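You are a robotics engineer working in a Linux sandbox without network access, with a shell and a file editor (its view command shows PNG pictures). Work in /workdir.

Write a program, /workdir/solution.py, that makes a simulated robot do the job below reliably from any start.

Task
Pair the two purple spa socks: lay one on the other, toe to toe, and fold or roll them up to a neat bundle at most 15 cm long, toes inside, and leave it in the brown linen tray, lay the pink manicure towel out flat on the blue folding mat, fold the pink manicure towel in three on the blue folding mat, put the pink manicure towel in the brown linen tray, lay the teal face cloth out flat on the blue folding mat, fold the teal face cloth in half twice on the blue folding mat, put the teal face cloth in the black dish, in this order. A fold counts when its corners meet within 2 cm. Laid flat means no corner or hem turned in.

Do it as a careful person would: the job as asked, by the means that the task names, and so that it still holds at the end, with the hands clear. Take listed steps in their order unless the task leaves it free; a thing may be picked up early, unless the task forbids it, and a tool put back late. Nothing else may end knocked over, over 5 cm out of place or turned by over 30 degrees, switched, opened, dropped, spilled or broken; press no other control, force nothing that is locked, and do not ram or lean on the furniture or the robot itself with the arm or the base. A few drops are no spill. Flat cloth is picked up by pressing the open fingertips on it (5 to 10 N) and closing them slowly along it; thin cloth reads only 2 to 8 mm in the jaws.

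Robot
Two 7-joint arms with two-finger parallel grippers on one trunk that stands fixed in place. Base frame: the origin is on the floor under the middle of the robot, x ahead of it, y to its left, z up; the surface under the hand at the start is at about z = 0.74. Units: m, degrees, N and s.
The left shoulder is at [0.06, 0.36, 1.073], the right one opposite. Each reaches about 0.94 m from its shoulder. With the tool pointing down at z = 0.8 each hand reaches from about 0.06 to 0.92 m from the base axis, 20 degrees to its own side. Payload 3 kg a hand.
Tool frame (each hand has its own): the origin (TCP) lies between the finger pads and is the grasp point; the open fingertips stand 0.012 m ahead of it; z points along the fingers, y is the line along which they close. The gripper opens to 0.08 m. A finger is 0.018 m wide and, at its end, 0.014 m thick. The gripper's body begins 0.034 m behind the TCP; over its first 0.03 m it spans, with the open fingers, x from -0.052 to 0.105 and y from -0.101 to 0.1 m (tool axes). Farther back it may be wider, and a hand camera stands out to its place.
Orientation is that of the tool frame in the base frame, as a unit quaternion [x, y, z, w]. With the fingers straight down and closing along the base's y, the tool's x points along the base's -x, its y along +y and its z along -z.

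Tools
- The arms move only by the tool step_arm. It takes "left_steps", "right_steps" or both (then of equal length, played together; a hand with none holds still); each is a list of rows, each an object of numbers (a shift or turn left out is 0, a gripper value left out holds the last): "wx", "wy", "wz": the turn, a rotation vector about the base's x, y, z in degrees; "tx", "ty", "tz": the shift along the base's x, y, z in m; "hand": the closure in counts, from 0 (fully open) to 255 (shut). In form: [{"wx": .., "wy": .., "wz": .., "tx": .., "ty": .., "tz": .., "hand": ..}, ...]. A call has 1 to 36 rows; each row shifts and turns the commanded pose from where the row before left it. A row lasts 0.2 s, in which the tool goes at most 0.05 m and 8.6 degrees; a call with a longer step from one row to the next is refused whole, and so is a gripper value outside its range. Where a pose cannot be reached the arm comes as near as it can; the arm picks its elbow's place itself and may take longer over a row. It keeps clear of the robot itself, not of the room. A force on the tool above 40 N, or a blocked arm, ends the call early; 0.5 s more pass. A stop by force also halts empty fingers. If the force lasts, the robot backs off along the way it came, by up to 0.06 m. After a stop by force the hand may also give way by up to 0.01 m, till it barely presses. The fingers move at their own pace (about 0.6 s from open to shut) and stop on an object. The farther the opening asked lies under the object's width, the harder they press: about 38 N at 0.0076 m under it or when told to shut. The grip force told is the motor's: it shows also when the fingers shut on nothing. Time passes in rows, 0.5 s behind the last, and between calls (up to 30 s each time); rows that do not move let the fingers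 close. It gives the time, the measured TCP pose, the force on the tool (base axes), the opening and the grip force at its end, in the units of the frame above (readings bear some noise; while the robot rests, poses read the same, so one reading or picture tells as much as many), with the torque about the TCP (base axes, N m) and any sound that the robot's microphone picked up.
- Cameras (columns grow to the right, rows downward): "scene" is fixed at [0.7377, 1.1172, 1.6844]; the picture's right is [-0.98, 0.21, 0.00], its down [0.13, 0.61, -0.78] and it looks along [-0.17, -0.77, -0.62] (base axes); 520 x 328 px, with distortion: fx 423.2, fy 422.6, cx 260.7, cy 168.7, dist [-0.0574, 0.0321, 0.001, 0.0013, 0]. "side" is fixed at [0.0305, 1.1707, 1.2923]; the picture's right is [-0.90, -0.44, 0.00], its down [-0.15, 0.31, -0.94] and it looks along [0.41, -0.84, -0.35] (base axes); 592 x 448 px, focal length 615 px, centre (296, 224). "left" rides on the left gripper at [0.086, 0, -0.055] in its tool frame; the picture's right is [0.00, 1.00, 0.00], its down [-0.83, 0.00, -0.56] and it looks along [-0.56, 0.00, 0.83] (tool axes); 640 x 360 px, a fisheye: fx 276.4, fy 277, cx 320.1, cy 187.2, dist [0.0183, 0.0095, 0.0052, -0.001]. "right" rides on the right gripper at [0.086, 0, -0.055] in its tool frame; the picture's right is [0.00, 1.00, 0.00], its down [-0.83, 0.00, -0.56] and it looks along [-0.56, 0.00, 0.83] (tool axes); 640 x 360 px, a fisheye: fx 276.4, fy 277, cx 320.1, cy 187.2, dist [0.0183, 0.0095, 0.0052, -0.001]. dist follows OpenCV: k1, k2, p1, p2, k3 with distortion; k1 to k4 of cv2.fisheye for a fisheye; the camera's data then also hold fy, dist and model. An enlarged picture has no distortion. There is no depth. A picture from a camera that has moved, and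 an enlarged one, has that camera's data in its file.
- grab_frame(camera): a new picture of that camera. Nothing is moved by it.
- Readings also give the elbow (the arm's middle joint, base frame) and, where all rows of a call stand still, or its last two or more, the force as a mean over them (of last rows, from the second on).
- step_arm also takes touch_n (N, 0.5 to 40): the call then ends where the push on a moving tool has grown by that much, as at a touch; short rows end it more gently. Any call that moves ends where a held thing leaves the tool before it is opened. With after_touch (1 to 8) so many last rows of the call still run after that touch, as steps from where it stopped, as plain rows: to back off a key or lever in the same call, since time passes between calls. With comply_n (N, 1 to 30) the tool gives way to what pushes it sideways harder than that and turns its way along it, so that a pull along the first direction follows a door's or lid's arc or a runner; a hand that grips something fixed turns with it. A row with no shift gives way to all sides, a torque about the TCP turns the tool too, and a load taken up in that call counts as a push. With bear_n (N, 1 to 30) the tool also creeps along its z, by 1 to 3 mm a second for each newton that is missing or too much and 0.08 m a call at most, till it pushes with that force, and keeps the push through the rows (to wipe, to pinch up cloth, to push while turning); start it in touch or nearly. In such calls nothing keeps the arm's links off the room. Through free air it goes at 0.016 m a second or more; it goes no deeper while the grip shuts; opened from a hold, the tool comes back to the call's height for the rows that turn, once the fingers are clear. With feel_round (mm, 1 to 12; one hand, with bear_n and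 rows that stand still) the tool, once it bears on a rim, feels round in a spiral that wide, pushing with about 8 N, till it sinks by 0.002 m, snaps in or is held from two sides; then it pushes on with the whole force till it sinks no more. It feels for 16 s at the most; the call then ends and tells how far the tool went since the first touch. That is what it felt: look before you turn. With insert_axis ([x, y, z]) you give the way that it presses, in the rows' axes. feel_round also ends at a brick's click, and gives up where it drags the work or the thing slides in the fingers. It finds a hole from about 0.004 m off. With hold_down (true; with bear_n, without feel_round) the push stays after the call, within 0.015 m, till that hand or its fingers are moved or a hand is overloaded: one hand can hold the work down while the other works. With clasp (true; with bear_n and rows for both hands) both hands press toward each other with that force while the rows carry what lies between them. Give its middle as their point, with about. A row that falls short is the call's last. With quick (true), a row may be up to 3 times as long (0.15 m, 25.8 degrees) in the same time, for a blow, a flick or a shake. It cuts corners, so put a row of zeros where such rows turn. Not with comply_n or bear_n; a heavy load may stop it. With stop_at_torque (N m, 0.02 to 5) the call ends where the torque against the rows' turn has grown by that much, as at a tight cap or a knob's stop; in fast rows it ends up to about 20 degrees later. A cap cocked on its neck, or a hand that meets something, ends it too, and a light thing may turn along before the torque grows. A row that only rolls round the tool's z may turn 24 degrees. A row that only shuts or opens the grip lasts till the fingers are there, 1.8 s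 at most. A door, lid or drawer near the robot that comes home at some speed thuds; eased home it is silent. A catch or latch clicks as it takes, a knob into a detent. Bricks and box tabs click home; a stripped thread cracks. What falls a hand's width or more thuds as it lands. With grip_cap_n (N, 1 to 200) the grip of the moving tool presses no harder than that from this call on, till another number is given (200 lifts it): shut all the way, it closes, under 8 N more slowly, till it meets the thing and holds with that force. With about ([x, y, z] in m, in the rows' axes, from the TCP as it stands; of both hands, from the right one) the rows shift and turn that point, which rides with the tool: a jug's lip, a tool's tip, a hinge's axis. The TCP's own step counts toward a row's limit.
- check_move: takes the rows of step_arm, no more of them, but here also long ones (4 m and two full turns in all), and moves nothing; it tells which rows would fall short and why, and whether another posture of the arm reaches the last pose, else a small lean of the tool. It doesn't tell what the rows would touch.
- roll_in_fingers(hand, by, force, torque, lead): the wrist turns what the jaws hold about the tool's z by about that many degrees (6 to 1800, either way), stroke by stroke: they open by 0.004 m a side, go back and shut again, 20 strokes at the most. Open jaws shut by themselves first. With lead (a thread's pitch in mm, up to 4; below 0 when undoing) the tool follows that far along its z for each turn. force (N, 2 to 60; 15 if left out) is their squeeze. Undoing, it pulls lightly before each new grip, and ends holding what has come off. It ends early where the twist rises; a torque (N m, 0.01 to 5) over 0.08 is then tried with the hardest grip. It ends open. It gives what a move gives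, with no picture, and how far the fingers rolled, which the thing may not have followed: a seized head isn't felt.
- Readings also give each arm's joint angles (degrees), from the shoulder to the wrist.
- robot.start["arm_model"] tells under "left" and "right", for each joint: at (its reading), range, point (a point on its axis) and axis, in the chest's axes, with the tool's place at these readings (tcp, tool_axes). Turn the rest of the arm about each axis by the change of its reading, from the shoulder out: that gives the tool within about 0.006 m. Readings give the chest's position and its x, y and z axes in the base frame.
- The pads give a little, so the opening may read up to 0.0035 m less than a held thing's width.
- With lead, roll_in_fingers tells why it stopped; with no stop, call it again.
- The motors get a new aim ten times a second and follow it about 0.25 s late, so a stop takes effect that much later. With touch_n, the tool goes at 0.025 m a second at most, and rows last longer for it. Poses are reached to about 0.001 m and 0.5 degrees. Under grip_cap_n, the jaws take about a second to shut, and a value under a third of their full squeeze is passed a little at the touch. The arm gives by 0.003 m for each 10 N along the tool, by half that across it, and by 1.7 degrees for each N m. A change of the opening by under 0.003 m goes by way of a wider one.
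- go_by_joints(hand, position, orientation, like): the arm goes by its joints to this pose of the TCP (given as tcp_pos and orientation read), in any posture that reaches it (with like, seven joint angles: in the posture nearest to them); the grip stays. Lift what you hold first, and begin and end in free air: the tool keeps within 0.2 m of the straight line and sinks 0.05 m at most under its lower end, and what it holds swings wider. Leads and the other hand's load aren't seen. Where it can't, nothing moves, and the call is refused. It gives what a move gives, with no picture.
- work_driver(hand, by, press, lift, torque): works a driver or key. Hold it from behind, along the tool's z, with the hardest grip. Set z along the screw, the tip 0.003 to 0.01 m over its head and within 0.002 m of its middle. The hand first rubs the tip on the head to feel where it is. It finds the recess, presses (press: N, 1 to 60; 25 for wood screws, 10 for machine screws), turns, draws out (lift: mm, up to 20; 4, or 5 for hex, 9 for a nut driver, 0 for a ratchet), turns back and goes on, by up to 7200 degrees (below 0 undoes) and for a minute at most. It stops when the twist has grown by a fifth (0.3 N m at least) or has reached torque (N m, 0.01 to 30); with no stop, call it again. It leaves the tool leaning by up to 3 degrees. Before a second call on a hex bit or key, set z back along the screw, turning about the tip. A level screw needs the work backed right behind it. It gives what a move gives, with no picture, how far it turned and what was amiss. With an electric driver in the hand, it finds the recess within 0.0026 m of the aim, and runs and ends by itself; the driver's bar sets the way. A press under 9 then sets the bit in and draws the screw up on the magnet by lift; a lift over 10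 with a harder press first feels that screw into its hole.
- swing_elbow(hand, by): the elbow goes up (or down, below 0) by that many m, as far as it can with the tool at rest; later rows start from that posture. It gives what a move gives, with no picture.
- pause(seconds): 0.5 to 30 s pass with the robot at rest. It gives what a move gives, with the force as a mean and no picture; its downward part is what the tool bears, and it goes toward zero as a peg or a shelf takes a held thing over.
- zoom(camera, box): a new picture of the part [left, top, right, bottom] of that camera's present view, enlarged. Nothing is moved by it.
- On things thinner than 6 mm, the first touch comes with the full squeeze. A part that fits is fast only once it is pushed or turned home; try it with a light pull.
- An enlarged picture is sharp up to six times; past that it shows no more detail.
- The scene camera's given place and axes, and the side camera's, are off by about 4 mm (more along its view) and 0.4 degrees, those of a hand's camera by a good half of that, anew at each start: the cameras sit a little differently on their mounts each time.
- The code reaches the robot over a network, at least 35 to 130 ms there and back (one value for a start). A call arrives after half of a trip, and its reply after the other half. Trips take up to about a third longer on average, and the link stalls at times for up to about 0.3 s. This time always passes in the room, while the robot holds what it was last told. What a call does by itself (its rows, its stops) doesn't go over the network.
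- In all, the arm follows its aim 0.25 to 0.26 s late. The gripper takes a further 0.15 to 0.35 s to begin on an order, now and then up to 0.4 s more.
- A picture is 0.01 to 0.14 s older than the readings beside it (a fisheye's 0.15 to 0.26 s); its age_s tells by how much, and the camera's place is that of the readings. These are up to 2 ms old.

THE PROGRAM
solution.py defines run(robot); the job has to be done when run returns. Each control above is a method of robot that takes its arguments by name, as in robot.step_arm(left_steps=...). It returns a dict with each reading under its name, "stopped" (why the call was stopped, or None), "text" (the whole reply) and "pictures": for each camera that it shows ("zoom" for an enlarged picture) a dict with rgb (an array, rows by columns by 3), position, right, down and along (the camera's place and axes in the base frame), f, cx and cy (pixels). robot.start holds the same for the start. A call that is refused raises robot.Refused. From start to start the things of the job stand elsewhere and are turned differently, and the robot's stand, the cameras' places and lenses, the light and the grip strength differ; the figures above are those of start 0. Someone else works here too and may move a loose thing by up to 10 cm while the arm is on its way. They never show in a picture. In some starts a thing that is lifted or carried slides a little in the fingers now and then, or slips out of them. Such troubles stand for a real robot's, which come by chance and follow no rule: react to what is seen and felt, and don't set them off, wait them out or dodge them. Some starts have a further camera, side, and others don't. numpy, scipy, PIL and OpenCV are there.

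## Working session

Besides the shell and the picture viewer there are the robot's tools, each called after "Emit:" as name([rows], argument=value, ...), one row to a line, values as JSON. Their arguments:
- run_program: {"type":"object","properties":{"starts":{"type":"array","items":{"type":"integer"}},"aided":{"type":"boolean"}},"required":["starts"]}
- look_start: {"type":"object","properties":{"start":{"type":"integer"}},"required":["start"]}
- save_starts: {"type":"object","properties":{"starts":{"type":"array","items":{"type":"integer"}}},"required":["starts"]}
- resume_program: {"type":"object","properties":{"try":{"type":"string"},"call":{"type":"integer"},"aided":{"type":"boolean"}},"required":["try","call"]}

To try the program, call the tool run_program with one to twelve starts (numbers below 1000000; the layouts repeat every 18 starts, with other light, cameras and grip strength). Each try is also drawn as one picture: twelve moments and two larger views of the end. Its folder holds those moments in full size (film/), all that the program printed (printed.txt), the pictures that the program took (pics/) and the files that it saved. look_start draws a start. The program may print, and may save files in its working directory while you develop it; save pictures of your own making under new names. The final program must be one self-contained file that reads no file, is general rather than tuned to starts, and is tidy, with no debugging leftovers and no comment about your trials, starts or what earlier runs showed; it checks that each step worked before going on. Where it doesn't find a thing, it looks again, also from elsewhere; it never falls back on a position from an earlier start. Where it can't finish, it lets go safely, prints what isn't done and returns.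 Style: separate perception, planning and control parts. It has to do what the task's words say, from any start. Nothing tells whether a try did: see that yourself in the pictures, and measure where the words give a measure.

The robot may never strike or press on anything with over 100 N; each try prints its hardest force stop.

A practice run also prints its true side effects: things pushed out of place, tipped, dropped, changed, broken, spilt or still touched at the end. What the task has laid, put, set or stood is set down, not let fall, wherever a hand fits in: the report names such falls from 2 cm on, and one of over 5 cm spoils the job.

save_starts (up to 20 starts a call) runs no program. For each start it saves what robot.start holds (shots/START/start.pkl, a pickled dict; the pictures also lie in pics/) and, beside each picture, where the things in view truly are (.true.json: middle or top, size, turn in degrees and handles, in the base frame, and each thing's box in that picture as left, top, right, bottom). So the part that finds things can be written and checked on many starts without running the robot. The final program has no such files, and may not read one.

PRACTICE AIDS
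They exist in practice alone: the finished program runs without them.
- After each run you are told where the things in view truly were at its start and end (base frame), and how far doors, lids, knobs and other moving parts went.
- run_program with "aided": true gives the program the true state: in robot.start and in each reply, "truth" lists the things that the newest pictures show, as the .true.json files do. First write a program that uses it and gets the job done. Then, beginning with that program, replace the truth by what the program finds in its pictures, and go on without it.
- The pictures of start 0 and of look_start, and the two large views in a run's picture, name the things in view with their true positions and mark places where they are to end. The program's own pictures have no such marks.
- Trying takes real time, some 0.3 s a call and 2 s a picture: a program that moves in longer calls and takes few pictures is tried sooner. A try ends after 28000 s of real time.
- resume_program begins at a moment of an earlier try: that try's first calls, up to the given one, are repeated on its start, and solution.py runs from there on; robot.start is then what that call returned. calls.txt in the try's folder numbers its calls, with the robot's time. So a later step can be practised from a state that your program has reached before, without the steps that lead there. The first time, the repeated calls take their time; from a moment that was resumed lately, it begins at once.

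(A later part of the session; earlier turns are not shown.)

```bash
cd /workdir/dev; cat p3_control.py
```

```text
# ======================================================================== control

MOST_ROWS = 36


class Unfinished(Exception):
    """A step of the job that could not be done."""


def closure(opening):
    return int(round(255 * np.clip(1 - opening / FULL_OPENING, 0, 1)))


def shift_row(shift):
    return dict(zip(("tx", "ty", "tz"), map(float, shift)))


def rows_along(poses, most_turn=8.55):
    """The shifts and turns that lead from each pose to the next."""
    rows = []
    for before, after in zip(poses, poses[1:]):
        turn = (after.rotation * before.rotation.inv()).as_rotvec(degrees=True)
        turn *= min(1.0, most_turn / (np.linalg.norm(turn) + 1e-9))
        rows.append(dict(shift_row(after.position - before.position), **dict(zip(("wx", "wy", "wz"), map(float, turn)))))
    return rows


class Arms:
    """Moves the two hands through poses and works their grippers."""

    def __init__(self, robot):
        self.robot = robot
        self.state = dict(robot.start)
        self.home_joints = {hand: list(robot.start[hand + "_joint angles"]) for hand in HANDS}
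        _D["arms"] = self  # DEV

    def position(self, hand):
        return np.array(self.state[hand + "_tcp_pos"], float)

    def rotation(self, hand):
        return Rotation.from_quat(self.state[hand + "_orientation"])

    def opening(self, hand):
        return self.state[hand + "_opening"]

    def push(self, hand):
        return self.state[hand + "_wrist_force"][2]

    def holds(self, hand):
        return 0.0009 < self.opening(hand) < 0.045 and self.state[hand + "_grip_force"] > 2

    def span(self):
        return dist(self.position("left"), self.position("right"))

    def pose(self, hand):
        """The pose that the arm is told to hold: where it is, less what it gives under a push."""
        give = 0.0003 * self.push(hand) if self.push(hand) > 2.5 else 0.0
        return Pose.of(self.position(hand) - [0, 0, give], self.rotation(hand), hand)

    def elbow_lean(self, hand):
        """How far the elbow is to the side of the upright plane through shoulder and wrist."""
        wrist = self.position(hand) - self.rotation(hand).apply([0, 0, 0.207]) - SHOULDER[hand]
        return abs(cross(unit(wrist[:2]), (self.state[hand + "_elbow"] - SHOULDER[hand])[:2]))

    def _step(self, rows, **options):
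        reply = self.robot.step_arm(**{hand + "_steps": r for hand, r in rows.items()}, **options)
        self.state.update(reply)
        if reply["stopped"] and "as was asked" not in reply["stopped"]: note("stopped:", reply["stopped"][:130])  # DEV
        trace(self)  # DEV
        return not reply["stopped"]

    def _from_here(self, paths):
        return {hand: [self.pose(hand)] + (path if isinstance(path, list) else [path]) for hand, path in paths.items()}

    def can_follow(self, paths):
        """Whether the arms would get through these poses."""
        paths = self._from_here(paths)
        rows = {hand + "_steps": rows_along([paths[hand][0]] + track, 180)
                for hand, track in interpolate(paths, 0.12, 30).items()}
        try:
            reply = self.robot.check_move(**rows)
        except self.robot.Refused:
            note("check refused")  # DEV
            return False
        if "every row" not in reply["text"]: note("check", reply["text"][:150], len(next(iter(rows.values()))))  # DEV
        return not any("would fall short" in key for key in reply)

    def move(self, paths, speed=0.24, opening=None, settle=0, within=0.01, **options):
        """Take each hand through its poses, in step with the other; True if all arrive."""
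        paths = self._from_here(paths)
        rows = {hand: rows_along([paths[hand][0]] + track) + [{}] * settle
                for hand, track in interpolate(paths, speed * ROW_TIME).items()}
        for hand, width in (opening or {}).items():
            rows[hand][0]["hand"] = closure(width)
        for first in range(0, len(next(iter(rows.values()))), MOST_ROWS):
            if not self._step({hand: r[first:first + MOST_ROWS] for hand, r in rows.items()}, **options):
                return False

        def arrived():
            return all(dist(self.position(hand), path[-1].position) < within for hand, path in paths.items())

        if not arrived():
            self._step({hand: [{}] * 2 for hand in paths})
            note("lag", {h: (self.position(h) - p[-1].position).round(3) for h, p in paths.items()}, {h: (p[-1].as_vector().round(2), round(stretch(h, p[-1]), 3)) for h, p in paths.items()})  # DEV
        return arrived()

    def route(self, poses):
        """Paths over the things on the table to these poses; a hand with none goes to rest."""
        crowded = dist(self.position("left")[:2], self.position("right")[:2]) < 0.38
        paths = {}
        for hand in HANDS:
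            here, there = self.pose(hand), poses.get(hand) or rest_pose(hand)
            first, last = (pose.at_height(max(pose.position[2], TRAVEL_Z)) for pose in (here, there))
            stops = [first] + [first.shifted([0.03, 0.12 * SIDE[hand], 0.03])] * crowded
            stops += [stops[-1].towards(last, 0.5), last]
            paths[hand] = [within_reach(hand, pose) for pose in stops] + [there]
        return paths

    def travel(self, poses, opening=None, settle=0):
        """Go to these poses with empty hands; if the arms get stuck, try again from rest."""
        if self.move(self.route(poses), opening=opening, settle=settle):
            return True
        self.withdraw()
        return self.move(self.route(poses), opening=opening, settle=settle)

    def withdraw(self):
        """Bring the hands to rest one at a time, by the joints where the straight way is barred."""
        for hand in HANDS + HANDS:
            rest = rest_pose(hand)
            if dist(self.position(hand), rest.position) < 0.01:
                continue
            path = {hand: self.route({})[hand]}
            if self.can_follow(path) and self.move(path):
                continue
            self.lift([hand], max(TRAVEL_Z - self.position(hand)[2], 0.01))
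            self._go_by_joints(hand, rest)

    def _go_by_joints(self, hand, pose):
        """Go to a pose in free air, in the posture nearest to the one at the start."""
        with suppress(self.robot.Refused):
            self.state.update(self.robot.go_by_joints(hand=hand, position=pose.position.tolist(), like=self.home_joints[hand],
                                                      orientation=pose.rotation.as_quat().tolist()))
        note("by joints", hand, self.state[hand + "_joint angles"], round(self.elbow_lean(hand), 3))  # DEV

    def straighten(self):
        """Bring an elbow that has drifted to the side upright again, and untwist the upper arm."""
        for hand in HANDS:
            if self.elbow_lean(hand) > 0.11 and abs(self.state[hand + "_joint angles"][2]) < 85:
                note("elbow", hand, round(self.elbow_lean(hand), 3), self.state[hand + "_joint angles"])  # DEV
                with suppress(self.robot.Refused):
                    self.state.update(self.robot.swing_elbow(hand=hand, by=0.25))
            if abs(self.state[hand + "_joint angles"][2]) >= 85:
                note("twisted", hand, round(self.elbow_lean(hand), 3), self.state[hand + "_joint angles"])  # DEV
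                self._go_by_joints(hand, self.pose(hand))

    def lift(self, hands, by=0.06):
        return self.move(hover({hand: self.pose(hand) for hand in hands}, by))

    def work_jaws(self, openings, shifts, rows, **options):
        """Open or close the jaws evenly while the hands shift."""
        steps = {hand: [dict(shift_row(np.asarray(shifts[hand]) / rows), hand=closure(width))
                        for width in np.linspace(self.opening(hand), opening, rows + 1)[1:]]
                 for hand, opening in openings.items()}
        return self._step(steps, **options)

    def press(self, hands, force):
        """Creep down till the fingertips bear on what lies under them; False if an arm is stopped."""
        for rows in (6, 5, 5, 5):
            if not self._step({hand: [{}] * rows for hand in hands}, bear_n=force):
                return False
            if all(self.push(hand) > 0.6 * force for hand in hands):
                break
        return True

    def pinch(self, grips, force):
        """Press the open fingertips on the cloth and sweep the outer ones up to the inner ones."""
        if not self.press(grips, force):
            return False
        shifts = {hand: at(-grip.outward * (self.opening(hand) - 0.004) / 2, 0) for hand, grip in grips.items()}
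        rows = int(max(grip.opening for grip in grips.values()) / 0.008)
        if (not self.work_jaws(dict.fromkeys(grips, 0.0), shifts, rows, bear_n=force)
                or any(self.state[hand + "_grip_force"] < 15 for hand in grips)):
            self._step({hand: [{"hand": closure(0.0)}] * 2 for hand in grips})
        note("pinch", {h: (round(float(self.position(h)[2]), 4), self.opening(h), self.state[h + "_grip_force"], self.push(h)) for h in grips})  # DEV
        return all(self.holds(hand) for hand in grips)

    def pull_taut(self, widest):
        """Draw the two hands apart till the cloth between them is taut."""
        apart = unit(self.position("left") - self.position("right"))
        count = int(np.clip((widest - self.span()) / 0.006, 1, MOST_ROWS - 1))
        self._step({hand: [shift_row(apart * step * SIDE[hand]) for step in [0.003] * count + [-0.004]] for hand in HANDS},
                   touch_n=3.0, after_touch=1)

    def carry(self, paths, speed, settle=0):
        """Move with cloth in the hands; if that fails, set it down and return False."""
        if self.move(paths, speed, settle=settle, within=0.035) and all(self.holds(hand) for hand in paths):
            return True
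        self.set_down(list(paths))
        return False

    def set_down(self, hands):
        """Lower what the hands hold till it lies on something, and let go."""
        if any(self.holds(hand) for hand in hands):
            for height, options in ((0.83, {}), (0.775, {"touch_n": 4.0})):
                self.move({hand: within_reach(hand, self.pose(hand).at_height(min(height, self.position(hand)[2] - 0.001)))
                           for hand in hands}, 0.15, **options)
        self.let_go(hands)

    def finish(self):
        """Set down whatever is still held and bring the hands clear of everything."""
        with suppress(self.robot.Refused):
            holding = [hand for hand in HANDS if self.holds(hand)]
            if holding:
                self.set_down(holding)
            self.withdraw()

    def let_go(self, hands, opening=0.045):
        self.work_jaws(dict.fromkeys(hands, opening), dict.fromkeys(hands, [0, 0, 0.004]), 3)
        self.lift(hands)

    def smooth_off(self, hands, way, opening):
        """Let go with the fingertips on the cloth, so that the outer one smooths the pinched end out."""
        self._step({hand: [{}] * 3 for hand in hands}, bear_n=3.0)
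        self.work_jaws(dict.fromkeys(hands, opening), dict.fromkeys(hands, at(way * (opening / 2 - 0.003), 0)), 4)
        self.lift(hands)

    def slip_off(self, hands, way, by=0.045, opening=0.06):
        """Let go just above the table while moving on, so that the hem runs out of the fingers."""
        self.work_jaws(dict.fromkeys(hands, opening), dict.fromkeys(hands, at(way * by, 0)), 5)
        self.move({hand: self.pose(hand).shifted(at(way * 0.004, 0.002)) for hand in hands}, settle=1)
        self.lift(hands, 0.05)

    def sweep_off(self, hands, way):
        """Let go of a folded flap and brush its edge over, that way."""
        if V.get("spy"): spy("side", self.position(hands[0]) - [0, 0, 0.01], 0.09, "rel0")  # DEV
        self.work_jaws(dict.fromkeys(hands, 0.05), dict.fromkeys(hands, at(way * 0.015, 0.003)), 3)
        if V.get("spy"): spy("side", self.position(hands[0]) - at(way * 0.015, 0.013), 0.09, "rel1")  # DEV
        self.move({hand: [within_reach(hand, self.pose(hand).shifted(at(way * ahead, up)), 6.0)
                          for ahead, up in ((0.008, 0.012), (0.045, 0.018), (0.05, 0.07))] for hand in hands}, 0.1)


class Eyes:
    """Takes the hands' cameras to the things and remembers where they were seen."""

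    SEARCH = [np.array(place) for place in ((0.45, -0.2), (0.75, -0.2), (0.5, 0.35), (0.75, 0.2), (0.45, -0.5),
                                            (0.75, -0.5), (0.35, 0.1), (0.75, 0.5))]

    def __init__(self, robot, arms):
        self.robot, self.arms = robot, arms
        self.lenses = {}
        self.offsets = dict.fromkeys(HANDS, 0.0)
        self.windows = {}       # for each thing the middle and the half size of the place to look at
        self.mat = None

    def _picture(self, hand, box=None):
        if box is None:
            picture = self.lenses[hand] = self.robot.grab_frame(camera=hand)["pictures"][hand]
        else:
            reply = self.robot.zoom(camera=hand, box=box)
            picture = reply["pictures"]["zoom"]
            _D["truth"] = reply.get("truth")  # DEV
        return dict(picture, position=picture["position"] - picture["along"] * self.offsets[hand] / picture["along"][2])

    def _close_picture(self, hand, points):
        """An enlarged picture from a hand's camera that takes in these points."""
        position, rotation = self.arms.position(hand), self.arms.rotation(hand)
        axes = rotation.apply(CAMERA_AXES_IN_TOOL)
        lens = dict(self.lenses.get(hand) or self._picture(hand), position=position + rotation.apply(CAMERA_IN_TOOL),
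                    right=axes[0], down=axes[1], along=axes[2])
        u, v = project(lens, points)
        rows, cols = lens["rgb"].shape[:2]
        return self._picture(hand, [int(np.clip(u.min(), 0, cols - 40)), int(np.clip(v.min(), 0, rows - 40)),
                                    int(np.clip(u.max(), 40, cols)), int(np.clip(v.max(), 40, rows))])

    def _go_and_look(self, hand, pose):
        self.arms.travel({hand: pose}, opening={hand: FULL_OPENING}, settle=3)

    def _look_at(self, middle, half, z):
        """Look down on a part of the table from two places."""
        hand = nearer_hand(middle + Y * 0.22)
        grid = Grid(middle, half, 0.001)
        border = grid.points(z)[::20, ::20].reshape(-1, 3)
        poses = view_poses(hand, middle, float(np.clip(max(half[0] / 0.46, half[1] / 0.7), 0.28, 0.5)))
        pictures = []
        for pose in poses:
            self._go_and_look(hand, pose)
            pictures.insert(0, self._close_picture(hand, border))
        self.arms.straighten()
        return hand, grid, pictures

    def expect(self, thing, points, margin=0.05):
        """Note that a thing should now lie around these points."""
        low, high = np.min(points, 0), np.max(points, 0)
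        self.windows[thing] = (low + high) / 2, np.minimum((high - low) / 2 + margin, [0.23, 0.34])

    def locate(self, thing):
        """Find a thing in a wide picture from above: where it was last seen, or else all over the table."""
        places = ([self.windows[thing][0]] if thing in self.windows else []) + self.SEARCH
        recentred = 0
        while places:
            place = places.pop(0)
            hand = nearer_hand(place)
            self._go_and_look(hand, view_poses(hand, place, 0.48)[1])
            picture, shapes = self._picture(hand), []
            dump("wide", picture)  # DEV
            for other in THINGS:
                if other is not thing and other in self.windows:
                    continue
                found = find_thing(picture, other, self.mat)[:2 if other is SOCKS else 1]
                if found and other is MAT:
                    self.mat = found[0]
                if found and self.mat is not None:
                    self.expect(other, np.vstack([shape.box for shape in found]), 0.06)
                    shapes = found if other is thing else shapes
            if shapes and thing.rigid and dist(shapes[0].centre, place) > 0.2 and recentred < 2:
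                places.insert(0, shapes[0].centre)
                recentred += 1
            elif shapes:
                return shapes[0]
        raise Unfinished("the " + thing.name + " could not be found")

    def find_mat(self):
        """Find the mat, and use it to tell how high the camera that looks at it really is."""
        self.locate(MAT)
        hand, grid, pictures = self._look_at(self.mat.centre, np.array([0.2, 0.29]), MAT_Z)
        self.offsets[hand] += camera_offset(pictures, grid)
        note("offset", hand, self.offsets[hand], self.mat.centre, self.mat.length, self.mat.width)  # DEV
        return self.mat

    def watch(self, thing):
        """The cloths of a thing seen from close by, the largest first."""
        cloths = []
        for attempt in range(4):
            if thing not in self.windows or (attempt and not cloths):
                self.locate(thing)
            _, grid, pictures = self._look_at(*self.windows[thing], thing.z)
            dump(thing.colour, (pictures, *self.windows[thing], thing.z))  # DEV
            cloths = see_cloths(pictures, grid, thing.z, thing.colour)
            whole = all(cloth.whole for cloth in cloths)
            if cloths:
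                self.expect(thing, np.vstack([cloth.shape.outline for cloth in cloths]), 0.045 if whole else 0.09)
                if (whole and cloths[0].is_measured) or attempt == 3:
                    report(thing, cloths)  # DEV
                    return cloths
            note("cut off")  # DEV
        raise Unfinished("the " + thing.name + " could not be seen")

    def shift_of(self, hand, thing, points):
        """How far a thing has been moved, as a hand just above it sees it."""
        picture = self._picture(hand)
        shift = displacement(picture, thing, points, self.mat)
        if thing.rigid or shift.any(): dump("near" + thing.colour, (picture, points))  # DEV
        return shift
```

```bash
cd /workdir/dev; cat p4_job.py
```

```text
# ======================================================================== the job

LONGEST_BUNDLE = 0.148
CORNERS_MEET = 0.019


class Task:
    """What the parts of the job share: the arms, the eyes and getting hold of cloth."""

    def __init__(self, arms, eyes, thing, steps):
        self.arms, self.eyes, self.thing = arms, eyes, thing
        self.steps, self.steps_done = steps, 0
        self.chance = np.random.default_rng(0)
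        self.cloths = []
        self.found_moved = False

    def watch(self):
        self.cloths = self.eyes.watch(self.thing)
        return self.cloths[0]

    def choose(self, grips, onward=lambda hand, grip, pose: []):
        """The grips and poses, by hand, with which the arms get to one or two grips and on from there, or None."""
        for shared, poses in pair_options(*grips) if len(grips) == 2 else single_options(*grips):
            paths = self.arms.route(hover(poses))
            for hand, pose in poses.items():
                paths[hand] += [pose, pinched(shared, poses)[hand]] + onward(hand, shared[hand], pose)
            if self.arms.can_follow(paths):
                return shared, poses
        note("no option", [grip.point for grip in grips])  # DEV
        return None

    def approach(self, grips, poses):
        """Bring the open fingers down to these grips, unless the cloth was moved meanwhile."""
        if not all(can_reach(hand, pose) and clears_wall(pose, self.eyes.mat) for hand, pose in poses.items()):
            note("out of reach", {h: (p.as_vector(), stretch(h, p)) for h, p in poses.items()})  # DEV
            return False
        if not self.arms.travel(hover(poses), opening={hand: grip.opening for hand, grip in grips.items()}, settle=1):
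            return False
        points = np.vstack([cloth.surface for cloth in self.cloths])
        shift = self.eyes.shift_of(next(iter(poses)), self.thing, points)
        self.found_moved = shift.any() and not self.found_moved
        if self.found_moved:
            self.eyes.expect(self.thing, points[:, :2] + shift, 0.07)
        return not self.found_moved and self.arms.move(poses)

    def take(self, grips, poses, force=7.0, thinnest=0.0):
        """Pinch at these grips; True if every hand has hold of at least that much cloth."""
        if not self.approach(grips, poses):
            return False
        if self.arms.pinch(grips, force) and all(self.arms.opening(hand) > thinnest for hand in grips):
            return True
        self.arms.let_go(list(grips), max(grip.opening for grip in grips.values()))
        return False

    def take_one(self, hand, grip, turn=0.0, **options):
        return self.take({hand: grip}, {hand: grip.pose_for(hand, turn)}, **options)

    def rub(self, pulls, turn, force):
        """Press the fingertips on the cloth at some grips and draw each along by its pull; False if out of reach."""
        def drawn(_, grip, pose):
            return [replace(pose.shifted(at(pulls[grip], 0)), yaw=pose.yaw + turn)]

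        choice = self.choose(list(pulls), drawn)
        if choice:
            grips = choice[0]
            if self.approach(*choice) and self.arms.press(grips, force):
                note("rub", {h: (self.arms.position(h), self.arms.push(h), pulls[g]) for h, g in grips.items()}, round(turn, 1))  # DEV
                self.arms.move({hand: drawn(hand, grip, self.arms.pose(hand)) for hand, grip in grips.items()},
                               0.04, settle=1, bear_n=force)
                note("rubbed", {h: (self.arms.position(h), self.arms.state[h + "_wrist_force"]) for h in grips})  # DEV
            self.arms.lift(grips)
        return bool(choice)

    def container_shift(self, hand, container, shape):
        """How far the container under a hand has been moved since it was seen."""
        return self.eyes.shift_of(hand, container, np.c_[shape.points, np.full(len(shape.points), container.z)])


class SockTask(Task):
    """Pairs the socks where they lie, folds them up and puts the bundle in the tray."""

    HAND = "left"

    def __init__(self, arms, eyes):
        super().__init__(arms, eyes, SOCKS, ("pair the two purple spa socks", "fold the socks up to a bundle",
                                             "leave the bundle in the brown linen tray"))

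    def perform(self):
        for _ in range(3):
            self.steps_done = 0
            pair = self.pair_up()
            self.steps_done = 1
            if self.fold_toes_in(pair) and self.fold_up(pair):
                self.steps_done = 2
                if self.stow(-pair.leg):
                    self.steps_done = 3
                    return
            self.eyes.locate(SOCKS)
        raise Unfinished("the socks did not stay in a bundle")

    def pair_up(self):
        """Move one sock onto the other, first its cuff and then its toe; returns the lower sock."""
        base = None
        for _ in range(16):
            tag("pairing")  # DEV
            self.watch()
            shapes = [cloth.shape for cloth in self.cloths]
            socks = [sock for sock in map(fit_sock, shapes) if sock]
            note("socks", [(round(c.shape.area, 4), round(c.level(50), 4)) for c in self.cloths], len(socks))  # DEV
            if len(socks) == 2 and socks[0].lies_like(socks[1]):
                top, base = sorted(socks, key=lambda sock: sock.heel @ socks[0].heel_side)
                self.move_end(top.cuff, top.leg, top.toe, base.cuff + base.leg * 0.008, base.leg, base, 0.045)
                continue
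            if base is None or not covers(shapes, base):
                base = socks[0] if socks else None
            loose = part_beside(shapes, base) if base else None
            note("loose", loose and loose.area)  # DEV
            if base and len(shapes) == 1 and (loose is None or loose.area < 0.12 * base.shape.area):
                return base
            if loose is not None and len(shapes) == 1:
                toe, foot = loose_end(loose, base.cuff)
                if abs(dist(toe, base.cuff) - dist(base.toe, base.cuff)) < 0.06 and dist(toe, base.toe) > 0.05:
                    self.move_end(toe, foot if foot @ base.foot > 0.5 else base.foot, base.cuff,
                                  base.toe + base.foot * 0.008, base.foot, base, 0.052)
                    continue
            self.lay_out(loose or shapes[-1], base)
            self.eyes.locate(SOCKS)
        raise Unfinished("the socks could not be laid on one another")

    def move_end(self, tip, outward, anchor, goal, goal_outward, base, opening):
        """Lay one end of the upper sock on that of the lower one."""
        grip, turn = Grip.at_edge(tip, outward, TABLE_Z + LAYER, opening), turn_between(outward, goal_outward)
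        if self.take_one(self.HAND, grip, turn):
            start = self.arms.pose(self.HAND)
            end = Pose(at(goal - goal_outward * dist(tip, grip.point), TABLE_Z + FINGERTIP + 0.011), start.yaw + turn)
            if self.arms.carry({self.HAND: sock_swing(self.HAND, start, end, anchor, base.heel_side)}, 0.16):
                self.arms.smooth_off([self.HAND], goal_outward, opening + 0.005)

    def lay_out(self, shape, base):
        """Pick a sock up by an end and lay it stretched out beside the other one."""
        sock, mat = fit_sock(shape), self.eyes.mat
        tip, outward = (sock.toe, sock.foot) if sock else loose_end(shape, base.heel if base else shape.middle)
        hand = "left" if tip[1] > mat.centre[1] - mat.length / 2 else "right"
        end, way, foot = sock_lane(hand, mat, base, [cloth.shape for cloth in self.cloths])
        if sock and base and sock.bend != base.bend:
            foot = -foot
        cloth = min(self.cloths, key=lambda c: np.linalg.norm(c.shape.outline - tip, axis=1).min())
        grip = Grip.at_edge(tip, outward, max(cloth.height_near(tip - outward * 0.03), TABLE_Z + LAYER), 0.055)
        turn = turn_between(outward, foot)
        note("lay out", tip, outward, end, way, turn)  # DEV
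        if self.take_one(hand, grip, turn):
            start = self.arms.pose(hand)
            path = [Pose(stop, start.yaw + turn) for stop in trail(end, way, 0.30, TABLE_Z)]
            path = [within_reach(hand, pose) for pose in [start.at_height(1.05)] + path]
            if self.arms.carry({hand: path[:2]}, 0.2, settle=3) and self.arms.carry({hand: path[2:]}, 0.15):
                self.arms.slip_off([hand], way)
            self.eyes.expect(SOCKS, [end, end - way * 0.35], 0.2)

    def fold_over(self, grip, target, way, top, thinnest):
        """Pinch one end of the pair and fold it over to a target, where that end points that way."""
        turn = turn_between(grip.outward, -way)
        if self.take_one(self.HAND, grip, turn, thinnest=thinnest):
            start = self.arms.pose(self.HAND)
            end = Pose(at(target, top + FINGERTIP + 0.004), start.yaw + turn)
            if self.arms.carry({self.HAND: fold_arc(self.HAND, start, end)}, 0.14):
                self.arms.sweep_off([self.HAND], way)

    def fold_toes_in(self, pair):
        """Fold both feet over the heels onto the legs."""
        for _ in range(3):
            grip = Grip.at_edge(pair.toe, pair.foot, TABLE_Z + 2 * LAYER, 0.062, 6.0)
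            self.fold_over(grip, pair.heel + pair.leg * (dist(grip.point, pair.heel) - 0.03), pair.leg, TABLE_Z + 0.01, 0.0)
            tag("half")  # DEV
            shape = self.watch().shape
            note("half", shape.length, shape.width)  # DEV
            if len(self.cloths) == 1 and shape.length < 0.26 and shape.width < 0.14:
                return True
            pair = fit_sock(shape)
            if pair is None or len(self.cloths) > 1:
                break
        return False

    def fold_up(self, pair):
        """Fold the heels over onto the cuffs, which covers the toes."""
        for thinnest in (0.0062, 0.0062, 0.0, 0.0):
            cloth = self.cloths[0]
            heel, cuff = ends_along(cloth, pair.leg)
            grip, target = Grip.at_edge(heel, -pair.leg, TABLE_Z + 0.015, 0.065, 6.0), cuff - pair.leg * 0.035
            self.fold_over(grip, target, pair.leg, max(cloth.height_near(target), TABLE_Z + 0.012) + 0.012, thinnest)
            tag("bundle")  # DEV
            self.watch()
            if self.is_bundle():
                return True
            if self.cloths[0].shape.length < 0.19:
                break
        return False

    def is_bundle(self):
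        cloth = self.cloths[0]
        note("bundle", len(self.cloths), cloth.shape.length, cloth.shape.width, cloth.shape.diameter, cloth.level(50), cloth.level(95))  # DEV
        return len(self.cloths) == 1 and cloth.shape.length <= LONGEST_BUNDLE

    def stow(self, spine):
        """Carry the bundle, whose last fold faces the way spine, into the tray."""
        for _ in range(6):
            tray = self.eyes.locate(TRAY)
            note("clearance", tray.clearance(self.cloths[0].surface[:, :2]).min())  # DEV
            if tray.contains(self.cloths[0]):
                return True
            spine = turned(spine, self.carry_bundle(tray, spine))
            tag("moved")  # DEV
            self.watch()
            if not self.is_bundle():
                break
        return False

    def carry_bundle(self, tray, spine):
        """Bring the bundle to the tray, or to the mat if no hand reaches both; returns by how much it was turned."""
        arms, cloth = self.arms, self.cloths[0]
        grip = bundle_grip(cloth, spine)
        hand, goal, to_tray = bundle_route(grip, tray, self.eyes.mat)
        turn = wrap(heading(tray.axis) - heading(spine), 0, 90)
        if not self.take_one(hand, grip, thinnest=0.0075):
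            return 0.0
        start = arms.pose(hand).at_height(TABLE_Z + (0.12 if to_tray else 0.10))
        place = goal + turned(start.xy - cloth.shape.centre, turn) * 0.6
        above = Pose(at(place, start.position[2]), start.yaw + turn)
        self.eyes.expect(SOCKS, [place, start.xy], 0.13)
        if arms.carry({hand: [within_reach(hand, start.towards(above, share)) for share in (0, 0.5, 1)]}, 0.16, settle=1):
            spy("scene", arms.position(hand) - [0, 0, 0.04], 0.13, "carried")  # DEV
            if to_tray:
                place = place + self.container_shift(hand, TRAY, tray)
            self.eyes.expect(SOCKS, [place], 0.13)
            if arms.carry({hand: within_reach(hand, above.moved_to(place, FLOOR_Z + FINGERTIP + 0.014), 8.0)}, 0.08):
                note("down", arms.push(hand), goal)  # DEV
                arms.let_go([hand], 0.07)
        return turn

    def still_holds(self):
        self.watch()
        return self.is_bundle() and self.eyes.locate(TRAY).contains(self.cloths[0])


class LinenTask(Task):
    """Lays a cloth out flat on the mat, folds it and tows it into a container."""

    def __init__(self, arms, eyes, thing, folds, tow):
        super().__init__(arms, eyes, thing, ("lay the %s out flat" % thing.name, "fold the " + thing.name,
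                                             "put the %s in the %s" % (thing.name, tow.container.name)))
        self.folds, self.tow = folds, tow
        self.weave = None
        self.spreads_in_a_row = None

    def perform(self):
        for _ in range(5):
            self.steps_done = 0
            self.weave = Weave(self.lay_flat())
            self.steps_done = 1
            if all(self.fold(fold) for fold in self.folds):
                self.steps_done = 2
                if self.stow():
                    self.steps_done = 3
                    return
        raise Unfinished("the %s did not stay folded" % self.thing.name)

    def lay_flat(self):
        """Work on the cloth till it lies flat and square on the mat, and return it as it is seen then."""
        linen, mat = self.thing, self.eyes.mat
        place, laid_way, shares = place_on_mat(mat, linen), None, []
        self.spreads_in_a_row = 1
        for _ in range(30):
            cloth = self.watch()
            outline = cloth.outline
            shares.append(cloth.shape.area / linen.area)
            if is_flat(cloth, linen) and lies_square(cloth.shape, linen, mat):
                off = place - outline.middle
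                note("off place", off, mat.clearance(outline.corners).min())  # DEV
                if mat.clearance(outline.corners).min() > 0.002:
                    return cloth
                way = mat.side_towards(off - 0.6 * mat.axis * (off @ mat.axis))[0]
                if self.stroke(outline, way, off @ way):
                    continue
            elif laid_way is not None and shares[-1] > 0.86 and outline.stray < 0.03 and cloth.ridge < 0.0125:
                way, laid_way = -laid_way, None
                if self.stroke(outline, way, 0.035):
                    continue
            is_stuck = len(shares) > 2 and shares[-1] < 0.8 and shares[-1] < min(shares[-3:-1]) + 0.04
            laid_way = self.open_up(cloth, place, is_stuck and self.spreads_in_a_row > 1)
        raise Unfinished("the %s would not lie flat" % linen.name)

    def stroke(self, outline, way, by):
        """Press on the hem that faces that way and draw it outward, which smooths the cloth and moves it."""
        tag("stroked")  # DEV
        self.eyes.expect(self.thing, np.vstack([outline.corners, outline.corners + way * by]))
        return self.rub(hem_pulls(outline, way, by), 0.0, 3.0)

    def open_up(self, cloth, place, afresh):
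        """Spread the cloth by a hem if one shows, or else unfurl it; returns the way it was spread."""
        corners, share = find_corners(cloth), cloth.shape.area / self.thing.area
        folded = share < 0.55 and cloth.outline.stray < 0.012
        least = 0.5 if share < 0.48 and self.spreads_in_a_row else 0.04
        hems = [] if afresh or folded else [hem for hem in rate_hems(cloth.shape, corners, self.thing) if hem[0] > least]
        for _, a, b in sorted(hems, key=lambda hem: -hem[0] * self.chance.uniform(0.8, 1.2))[:3]:
            choice = self.choose(hem_grips(cloth, a, b))
            if choice:
                tag("spread")  # DEV
                self.spreads_in_a_row += 1
                return self.spread(*choice, place) if self.take(*choice) else None
        tag("unfurled")  # DEV
        if folded or not corners or self.chance.random() < 0.25 * afresh:
            tag("plucked")  # DEV
            self.unfurl(middle_grip(cloth, direction(self.chance.uniform(0, 360))), place, 2.5)
        else:
            corner = max(corners, key=lambda c: rate_corner(c) + 0.2 * self.chance.random())
            grip = corner_grip(cloth, corner, -corner.inward, 0.06)
            self.unfurl(replace(grip, point=grip.point + corner.inward * self.chance.uniform(0.012, 0.025)), place, 7.0)
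        self.spreads_in_a_row = 0
        return None

    def unfurl(self, grip, place, force):
        """Lift the cloth by one point so that it falls open, and trail it across the mat."""
        hand = "left" if grip.point[1] > -0.1 or (grip.point[0] < 0.6 and grip.point[1] > -0.2) else "right"
        way, hang = -SIDE[hand] * Y, self.thing.diagonal - 0.06
        turn = np.clip(turn_between(grip.outward, way) + self.chance.uniform(-30, 30), -140, 140)
        if self.take_one(hand, grip, turn, force=force):
            start = self.arms.pose(hand)
            stops = trail(place + way * min(hang / 2 - 0.02, 0.16), way, hang, MAT_Z)
            path = [within_reach(hand, pose) for pose in [start.at_height(1.02)] + [Pose(stop, start.yaw + turn) for stop in stops]]
            self.eyes.expect(self.thing, self.eyes.mat.box, 0.03)
            if self.arms.carry({hand: path[:2]}, 0.24, settle=1) and self.arms.carry({hand: path[2:]}, 0.2):
                self.arms.slip_off([hand], way)

    def spread(self, grips, poses, place):
        """Lift the hem that both hands hold, stretch it and lay the cloth down behind it."""
        arms, yaw = self.arms, poses["left"].yaw
        side = np.sign(perp(direction(yaw)) @ grips["left"].outward)
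        middle = at(0.15 * (poses["left"].xy + poses["right"].xy) + 0.7 * (place + X * 0.04), 0.94)
        yaw += np.clip(-90 - yaw, -30, 30)
        self.eyes.expect(self.thing, self.eyes.mat.box, 0.03)
        raised = [hover({hand: arms.pose(hand) for hand in HANDS}), hand_pair(middle, arms.span() - 0.004, yaw)]
        if not arms.carry(by_hand(raised), 0.24):
            return None
        arms.pull_taut(self.thing.length - 0.005)
        options = list(laying_options(self.thing, place, middle, yaw, arms.span(), side, grips["left"].opening))
        way, swing, laying = next((option for option in options if arms.can_follow(by_hand(option[1] + option[2]))), options[-1])
        note("laying", round(arms.span(), 3), round(yaw), way.round())  # DEV
        if not (arms.carry(by_hand(swing), 0.24, settle=1) and arms.carry(by_hand(laying), 0.16)):
            return None
        arms.slip_off(HANDS, way)
        return way

    def fold(self, fold):
        """Make one fold; True if its corners meet."""
        for _ in range(4):
            before = self.cloths[0].outline
            self.turn_flap(before, fold)
            tag("fold")  # DEV
            after = self.watch().outline
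            if after.stray > before.stray + 0.012 or abs(after.sides.sum() - before.sides.sum()) > 0.04:
                return self.adjust_flap(before, fold)
        return False

    def turn_flap(self, outline, fold):
        moves = fold.moves(outline)

        def arc(hand, grip, start):
            lean = outward_lean(start.yaw, dist(*moves.values())) if len(moves) == 2 else 0.0
            return fold_arc(hand, start, Pose(at(moves[grip], MAT_Z + fold.top + FINGERTIP), start.yaw, lean))

        choice = self.choose(list(moves), arc)
        if choice and self.take(*choice, thinnest=0.0032 * fold.layers):
            grips = choice[0]
            if self.arms.carry({hand: arc(hand, grip, self.arms.pose(hand)) for hand, grip in grips.items()}, 0.12):
                self.arms.sweep_off(list(grips), -next(iter(moves)).outward)

    def adjust_flap(self, before, fold):
        """Draw a flap that has just been laid to where it belongs; True if its corners meet then."""
        goals = fold.goals(before)
        for nudges_left in (4, 3, 2, 1, 0):
            cloth = self.cloths[0]
            misfit = fold.misfit(before, cloth.outline)
            ends = self.weave.flap_ends(cloth, fold.way, 1 / fold.layers, goals)
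            note("FLAP", self.folds.index(fold), None if ends is None else (fold.errors(ends, goals) * 1000).round().tolist(), "gap %.4f" % (-1 if ends is None else fold.gap(fold.errors(ends, goals))), "misfit %.4f" % misfit, (Outline(cloth.outline.facing(fold.way), 0).sides - fold.sides_after(before)).round(4), "stray %.4f top %.4f %.4f" % (cloth.outline.stray, cloth.level(50), cloth.level(97)))  # DEV
            if ends is None:    # the hem may be turned in: smooth it out
                ends = goals + fold.way * 0.02
            errors = fold.errors(ends, goals)
            is_neat = np.linalg.norm(errors, axis=1).max() < 0.009 and fold.gap(errors) < 0.0165
            if is_neat or misfit > 0.05 or not nudges_left or not self.rub(*fold.nudges(ends, errors), V.get("nudge", 4.0)):
                break
            tag("nudged")  # DEV
            self.watch()
        return fold.gap(errors) < CORNERS_MEET and misfit < 0.022

    def stow(self):
        """Bring the folded cloth into its container; True if it lies there still folded."""
        outline, lead = self.cloths[0].outline, X
        folded = np.sort(outline.sides)
        for _ in range(5):
            container = self.eyes.locate(self.tow.container)
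            note("clearance", container.clearance(outline.corners).min())  # DEV
            if container.contains(self.cloths[0]):
                return True
            lead = self.tow_in(outline, container, lead)
            tag("stowed")  # DEV
            outline = self.watch().outline
            note("stowed", (np.sort(outline.sides) - folded).round(4), "stray %.4f" % outline.stray, "off", (outline.middle - berth(self.tow.container, container, self.eyes.mat)[0]) @ np.c_[lead, perp(lead)])  # DEV
            spy("scene", at(outline.middle, 0.76), 0.17, "stowed_s")  # DEV
            if outline.stray > 0.025 or np.abs(np.sort(outline.sides) - folded).max() > 0.025:
                break
        return False

    def tow_in(self, outline, container, lead):
        """Tow the cloth into the container by the end that faces lead; returns the way that end faces then."""
        arms, hand, tow = self.arms, "right", self.tow
        goal, way, stops = berth(tow.container, container, self.eyes.mat)
        if container.clearance(outline.middle) > 0:
            lead = way = way if (goal - outline.middle) @ way > -0.01 else -way
            stops = []
        grip = tow.grip(outline, lead)
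        turn = turn_between(grip.outward, way)
        if not self.take_one(hand, grip, turn, thinnest=0.007):
            return lead
        start = arms.pose(hand)
        self.eyes.expect(self.thing, [outline.middle, goal], 0.17)
        if arms.carry({hand: tow.approach(hand, start, grip.outward, stops)}, 0.1, settle=1):
            spy("scene", arms.position(hand) - [0, -0.05, 0.04], 0.2, "carried")  # DEV
            if stops:
                goal = goal + self.container_shift(hand, tow.container, container)
            self.eyes.expect(self.thing, [goal], self.thing.length / 2 - 0.01)
            if arms.carry({hand: tow.landing(hand, goal + way * dist(grip.point, outline.middle), way, start.yaw + turn)}, 0.1):
                if V.get("sweep") and tow.container is DISH: arms.sweep_off([hand], way)  # DEV
                else:  # DEV
                    arms.slip_off([hand], way, 0.012, 0.05)
        return turned(grip.outward, arms.pose(hand).yaw - start.yaw)


def do_job(arms, eyes, socks, linens):
    """Do the parts of the job in their order. The linen can be done without the socks, but
    a cloth that is left on the mat is in the way of the next one."""
    eyes.find_mat()
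    try:
        socks.perform()
    except Unfinished as trouble:
        print("Left the socks:", trouble)
    for linen in linens:
        linen.perform()
    if socks.steps_done == len(socks.steps) and not socks.still_holds():
        socks.steps_done = 1


def run(robot):
    arms = Arms(robot)
    eyes = Eyes(robot, arms)
    socks = SockTask(arms, eyes)
    linens = [LinenTask(arms, eyes, TOWEL, TOWEL_FOLDS, TOWEL_TOW),
              LinenTask(arms, eyes, FACE_CLOTH, FACE_CLOTH_FOLDS, FACE_CLOTH_TOW)]
    try:
        do_job(arms, eyes, socks, linens)
    except (Unfinished, robot.Refused) as trouble:
        print("Stopped:", trouble)
    finally:
        arms.finish()
        left = [step for task in [socks] + linens for step in task.steps[task.steps_done:]]
        print("Not done: " + "; ".join(left) + "." if left else "The job is done.")
```

```bash
cd /workdir/dev; cat mock.py; cat mock2.py; cat t21.py
```

```text
"""Dry run of solution.py with a kinematic stand-in; looks replay stored pictures."""
import sys,os,pickle,glob,numpy as np,shutil
from scipy.spatial.transform import Rotation as R
class Fake:
    class Refused(Exception): pass
    def __init__(s,n):
        s.start=pickle.load(open('/workdir/shots/%d/start.pkl'%(n%18),'rb')); s.s={k:v for k,v in s.start.items() if k!='pictures'}; s.calls=0
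    def step_arm(s,**k):
        s.calls+=1
        for h in ('left','right'):
            rows=k.get(h+'_steps') or []; assert len(rows)<=36
            for r in rows:
                t=np.array([r.get(a,0) for a in ('tx','ty','tz')]); w=np.array([r.get(a,0) for a in ('wx','wy','wz')])
                assert np.linalg.norm(t)<=0.0501 and np.linalg.norm(w)<=8.6,(t,w)
                s.s[h+'_tcp_pos']=list(s.s[h+'_tcp_pos']+t); s.s[h+'_orientation']=list((R.from_rotvec(w,degrees=True)*R.from_quat(s.s[h+'_orientation'])).as_quat())
                if 'hand' in r: s.s[h+'_opening']=max(0.009,0.08*(1-r['hand']/255))
            if rows: s.s[h+'_wrist_force']=[0,0,k.get('bear_n',0)]; s.s[h+'_grip_force']=30; n=len(rows)
        s.s['clock']+=n*0.2+0.5
        return dict(s.s,stopped=None,text='',pictures={})
    def check_move(s,**k):
        assert all(len(v)<=36 for v in k.values()),[len(v) for v in k.values()]
        return {'text':'every row is in reach'}
    def swing_elbow(s,**k): return dict(s.s)
    def go_by_joints(s,**k): return dict(s.s)
    def grab_frame(s,camera): return {'pictures':{camera:s.start['pictures'][camera]}}
    def zoom(s,camera,box): return {'pictures':{'zoom':s.start['pictures'][camera]}}
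n=int(sys.argv[1]); d='/tmp/mock_start%d'%n; shutil.rmtree(d,ignore_errors=True); os.makedirs(d); os.chdir(d)
sys.path.insert(0,'/workdir'); import solution as S
Q={}
for a in sys.argv[2:]:
    for f in sorted(glob.glob('/workdir/runs/%s/d*.pkl'%a)):
        c=f.rsplit('_',1)[1][:-4]
        if c in S.COLOURS: Q.setdefault(c,[]).append(f)
SV=pickle.load(open('/workdir/runs/009_start%d/d001_survey.pkl'%(n%18 if n%18<12 else 0),'rb'))
def locate(self,thing):
    self.mat=S.find_thing(SV[0],S.MAT,None)[0]
    return [x for p in (SV[1],SV[3],SV[2]) for x in S.find_thing(p,thing,self.mat)][0]
def watch(self,thing,stereo=True):
    self._look_at(self.mat.centre,np.array([0.2,0.2]),0.745); colour=thing.colour
    f=Q[colour].pop(0) if len(Q[colour])>1 else Q[colour][0]; S.note('  <',f[-24:])
    p,m,h,z=pickle.load(open(f,'rb')); S._D['T']=[np.zeros((4,3))]; return S.see_cloths(p,S.Grid(m,np.array(h),0.001),z,colour)
S.Eyes.locate=locate; S.Eyes.watch=watch; S.Eyes.shift_of=lambda *a:np.zeros(2); S.Arms.elbow_lean=lambda *a:0
if os.environ.get("NOADJ"): S.LinenTask.adjust_flap=lambda *a:0
r=Fake(n); S.run(r); print(open('log.txt').read()); print('calls',r.calls)
"""Planar renderer: exercises Eyes for real on an orthophoto of a start."""
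import sys,os,pickle,glob,numpy as np,shutil,cv2
from scipy.spatial.transform import Rotation as R
src=open('/workdir/dev/mock.py').read().split("n=int(sys.argv[1])")[0]; exec(src)
n=int(sys.argv[1]); d='/tmp/mock_start%d'%n; shutil.rmtree(d,ignore_errors=True); os.makedirs(d); os.chdir(d)
sys.path.insert(0,'/workdir'); import solution as S
SV=pickle.load(open('/workdir/runs/009_start%d/d001_survey.pkl'%n,'rb'))
G=S.Grid((0.63,0),np.array([0.5,0.9]),0.0015); O=np.full(G.shape+(3,),150,np.uint8); best=np.full(G.shape,9.)
for p in SV:
    rgb,seen=S.rectify(p,G,0.75); dd=np.linalg.norm(G.points(0.75)-p['position'],axis=2); m=seen&(dd<best); O[m]=rgb[m]; best[m]=dd[m]
class F2(Fake):
    def cam(s,h):
        r=R.from_quat(s.s[h+'_orientation']); a=r.apply(S.CAMERA_AXES_IN_TOOL)
        return dict(s.start['pictures'][h],position=np.array(s.s[h+'_tcp_pos'])+r.apply(S.CAMERA_IN_TOOL),right=a[0],down=a[1],along=a[2])
    def rays(s,c,u,v):
        x,y=(u-c['cx'])/c['f'],(v-c['cy'])/c.get('fy',c['f'])
        if c.get('model')=='fisheye':
            t=np.hypot(x,y)+1e-9; th=t/(1+0.02*t*t); x,y,z=x/t*np.sin(th),y/t*np.sin(th),np.cos(th)
        else: z=1+0*x
        return x[...,None]*c['right']+y[...,None]*c['down']+z[...,None]*c['along']
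    def render(s,c,H,W):
        v,u=np.indices((H,W)).astype(float); r=s.rays(c,u,v); k=(0.745-c['position'][2])/np.minimum(r[...,2],-1e-3)
        q=G.to_cell(c['position'][:2]+r[...,:2]*k[...,None]).astype(np.float32)
        return dict(c,rgb=cv2.remap(O,q[...,0],q[...,1],cv2.INTER_LINEAR,borderValue=(150,150,150)))
    def grab_frame(s,camera):
        return {'pictures':{camera:s.render(s.cam(camera),360,640) if camera in S.HANDS else s.start['pictures'][camera]}}
    def zoom(s,camera,box):
        assert box[2]>box[0] and box[3]>box[1],box
        if camera not in S.HANDS: return Fake.zoom(s,camera,box)
        c=s.cam(camera); u,v=np.meshgrid(np.linspace(box[0],box[2],5),np.linspace(box[1],box[3],5)); r=s.rays(c,u,v); x,y=r@c['right']/(r@c['along']),r@c['down']/(r@c['along'])
        f=640/max(np.ptp(x),np.ptp(y)); z=dict(position=c['position'],along=c['along'],right=c['right'],down=c['down'],f=f,cx=320-f*(x.max()+x.min())/2,cy=320-f*(y.max()+y.min())/2)
        return {'pictures':{'zoom':s.render(z,640,640)}}
_st=Fake.step_arm
def st(s,**k):
    if s.s['clock']>float(sys.argv[2]): raise RuntimeError('mock end')
    return _st(s,**k)
F2.step_arm=st; S.Arms.elbow_lean=lambda *a:0; S._D['T']=[np.zeros((4,3))]
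r=F2(n)
try:
    if len(sys.argv)>3:
        arms=S.Arms(r); eyes=S.Eyes(r,arms); eyes.find_mat()
        for t in (S.TRAY,S.DISH):
            sh=eyes.locate(t); print(t.name,sh.centre,sh.length,sh.width); print(S.Task(arms,eyes,S.SOCKS).container_shift('right',t,sh))
    else: S.run(r)
except RuntimeError: pass
print(open('log.txt').read()); print('calls',r.calls)
import sys,glob,pickle,re,numpy as np,cv2,time
sys.path.insert(0,'/workdir'); import solution as S
from solution import *
from vc import items,crisp
S.note=lambda *a:None
np.set_printoptions(precision=0,suppress=True,linewidth=200)
def load(f,colour):
    p,m,h,z=pickle.load(open(f,'rb')); c=S.see_cloths(p,S.Grid(m,np.array(h),0.001),z,colour)[0]; c.p=p; return c
def measure(w,c,fold,ways):
    for way in ways:
        a,b,cc,d=c.outline.facing(way); e=w.flap_ends(c,fold.way,1/fold.layers,np.array([d,cc]))
        if e is not None:
            out=unit(cc+d-a-b); side=unit(b-a); n=perp(side)
            return e,'T %s O %s gap %s side %s'%(((e-a)@n*1000).round(),((np.array([d,cc])-a)@n*1000).round(),((np.array([d,cc])-e)@n*1000).round(),((e-np.array([d,cc]))@side*1000).round()),way
    return None,None,ways[0]
ims=[]
def pic(c,e,way,lab,half):
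    px=300; g=S.Grid(c.outline.middle,half,2*half/px); z=c.level(40); im=crisp(S.rectify(c.p[0],g,z)[0]).copy()
    for q in ([] if e is None else e): cv2.circle(im,tuple(int(v) for v in g.to_cell(q)),3,(255,0,0),1)
    a,b,cc,d=c.outline.facing(way); ang=heading(a+b-cc-d); im=cv2.warpAffine(im,cv2.getRotationMatrix2D((px/2,px/2),-ang,1),(px,px))
    n=int(0.02/g.cell); cv2.line(im,(4,px-22),(4+n,px-22),(255,255,0),2); cv2.putText(im,lab,(3,px-5),0,0.45,(255,255,0),1); ims.append(im)
colour=sys.argv[2]; folds=dict(pink=TOWEL_FOLDS,teal=FACE_CLOTH_FOLDS)[colour]
for run in sorted(sum((glob.glob('/workdir/runs/'+g) for g in sys.argv[1].split(',')),[])):
    it=items(run,colour,'.'); s=run.split('start')[1]
    for k in range(1,len(it)):
        if 'stowed' in it[k][1] and 'stowed' not in it[k-1][1]:
            j=k-1
            while re.search('fold|nudged|probed',it[j][1]): j-=1
            w=Weave(load(it[j][0],colour)); c0=load(it[k-1][0],colour); f=folds[1]; half=0.1 if colour=='teal' else 0.16
            e0,t0,w0=measure(w,c0,f,[f.way]); pic(c0,e0,w0,s+' '+it[k-1][1],half); print(s,it[k][1],'before',t0)
            for m in range(k,len(it)):
                if 'stowed' not in it[m][1] or (m>k and len(sys.argv)<4): break
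                c1=load(it[m][0],colour); e1,t1,w1=measure(w,c1,f,[turned(f.way,a) for a in (-70,-20,-120)]); print('            after',t1); pic(c1,e1,w1,s+' '+it[m][1],half)
ims+=[ims[0]*0]*(-len(ims)%6); cv2.imwrite('/workdir/v/a.png',np.vstack([np.hstack(ims[i:i+6]) for i in range(0,len(ims),6)])[...,::-1])
```

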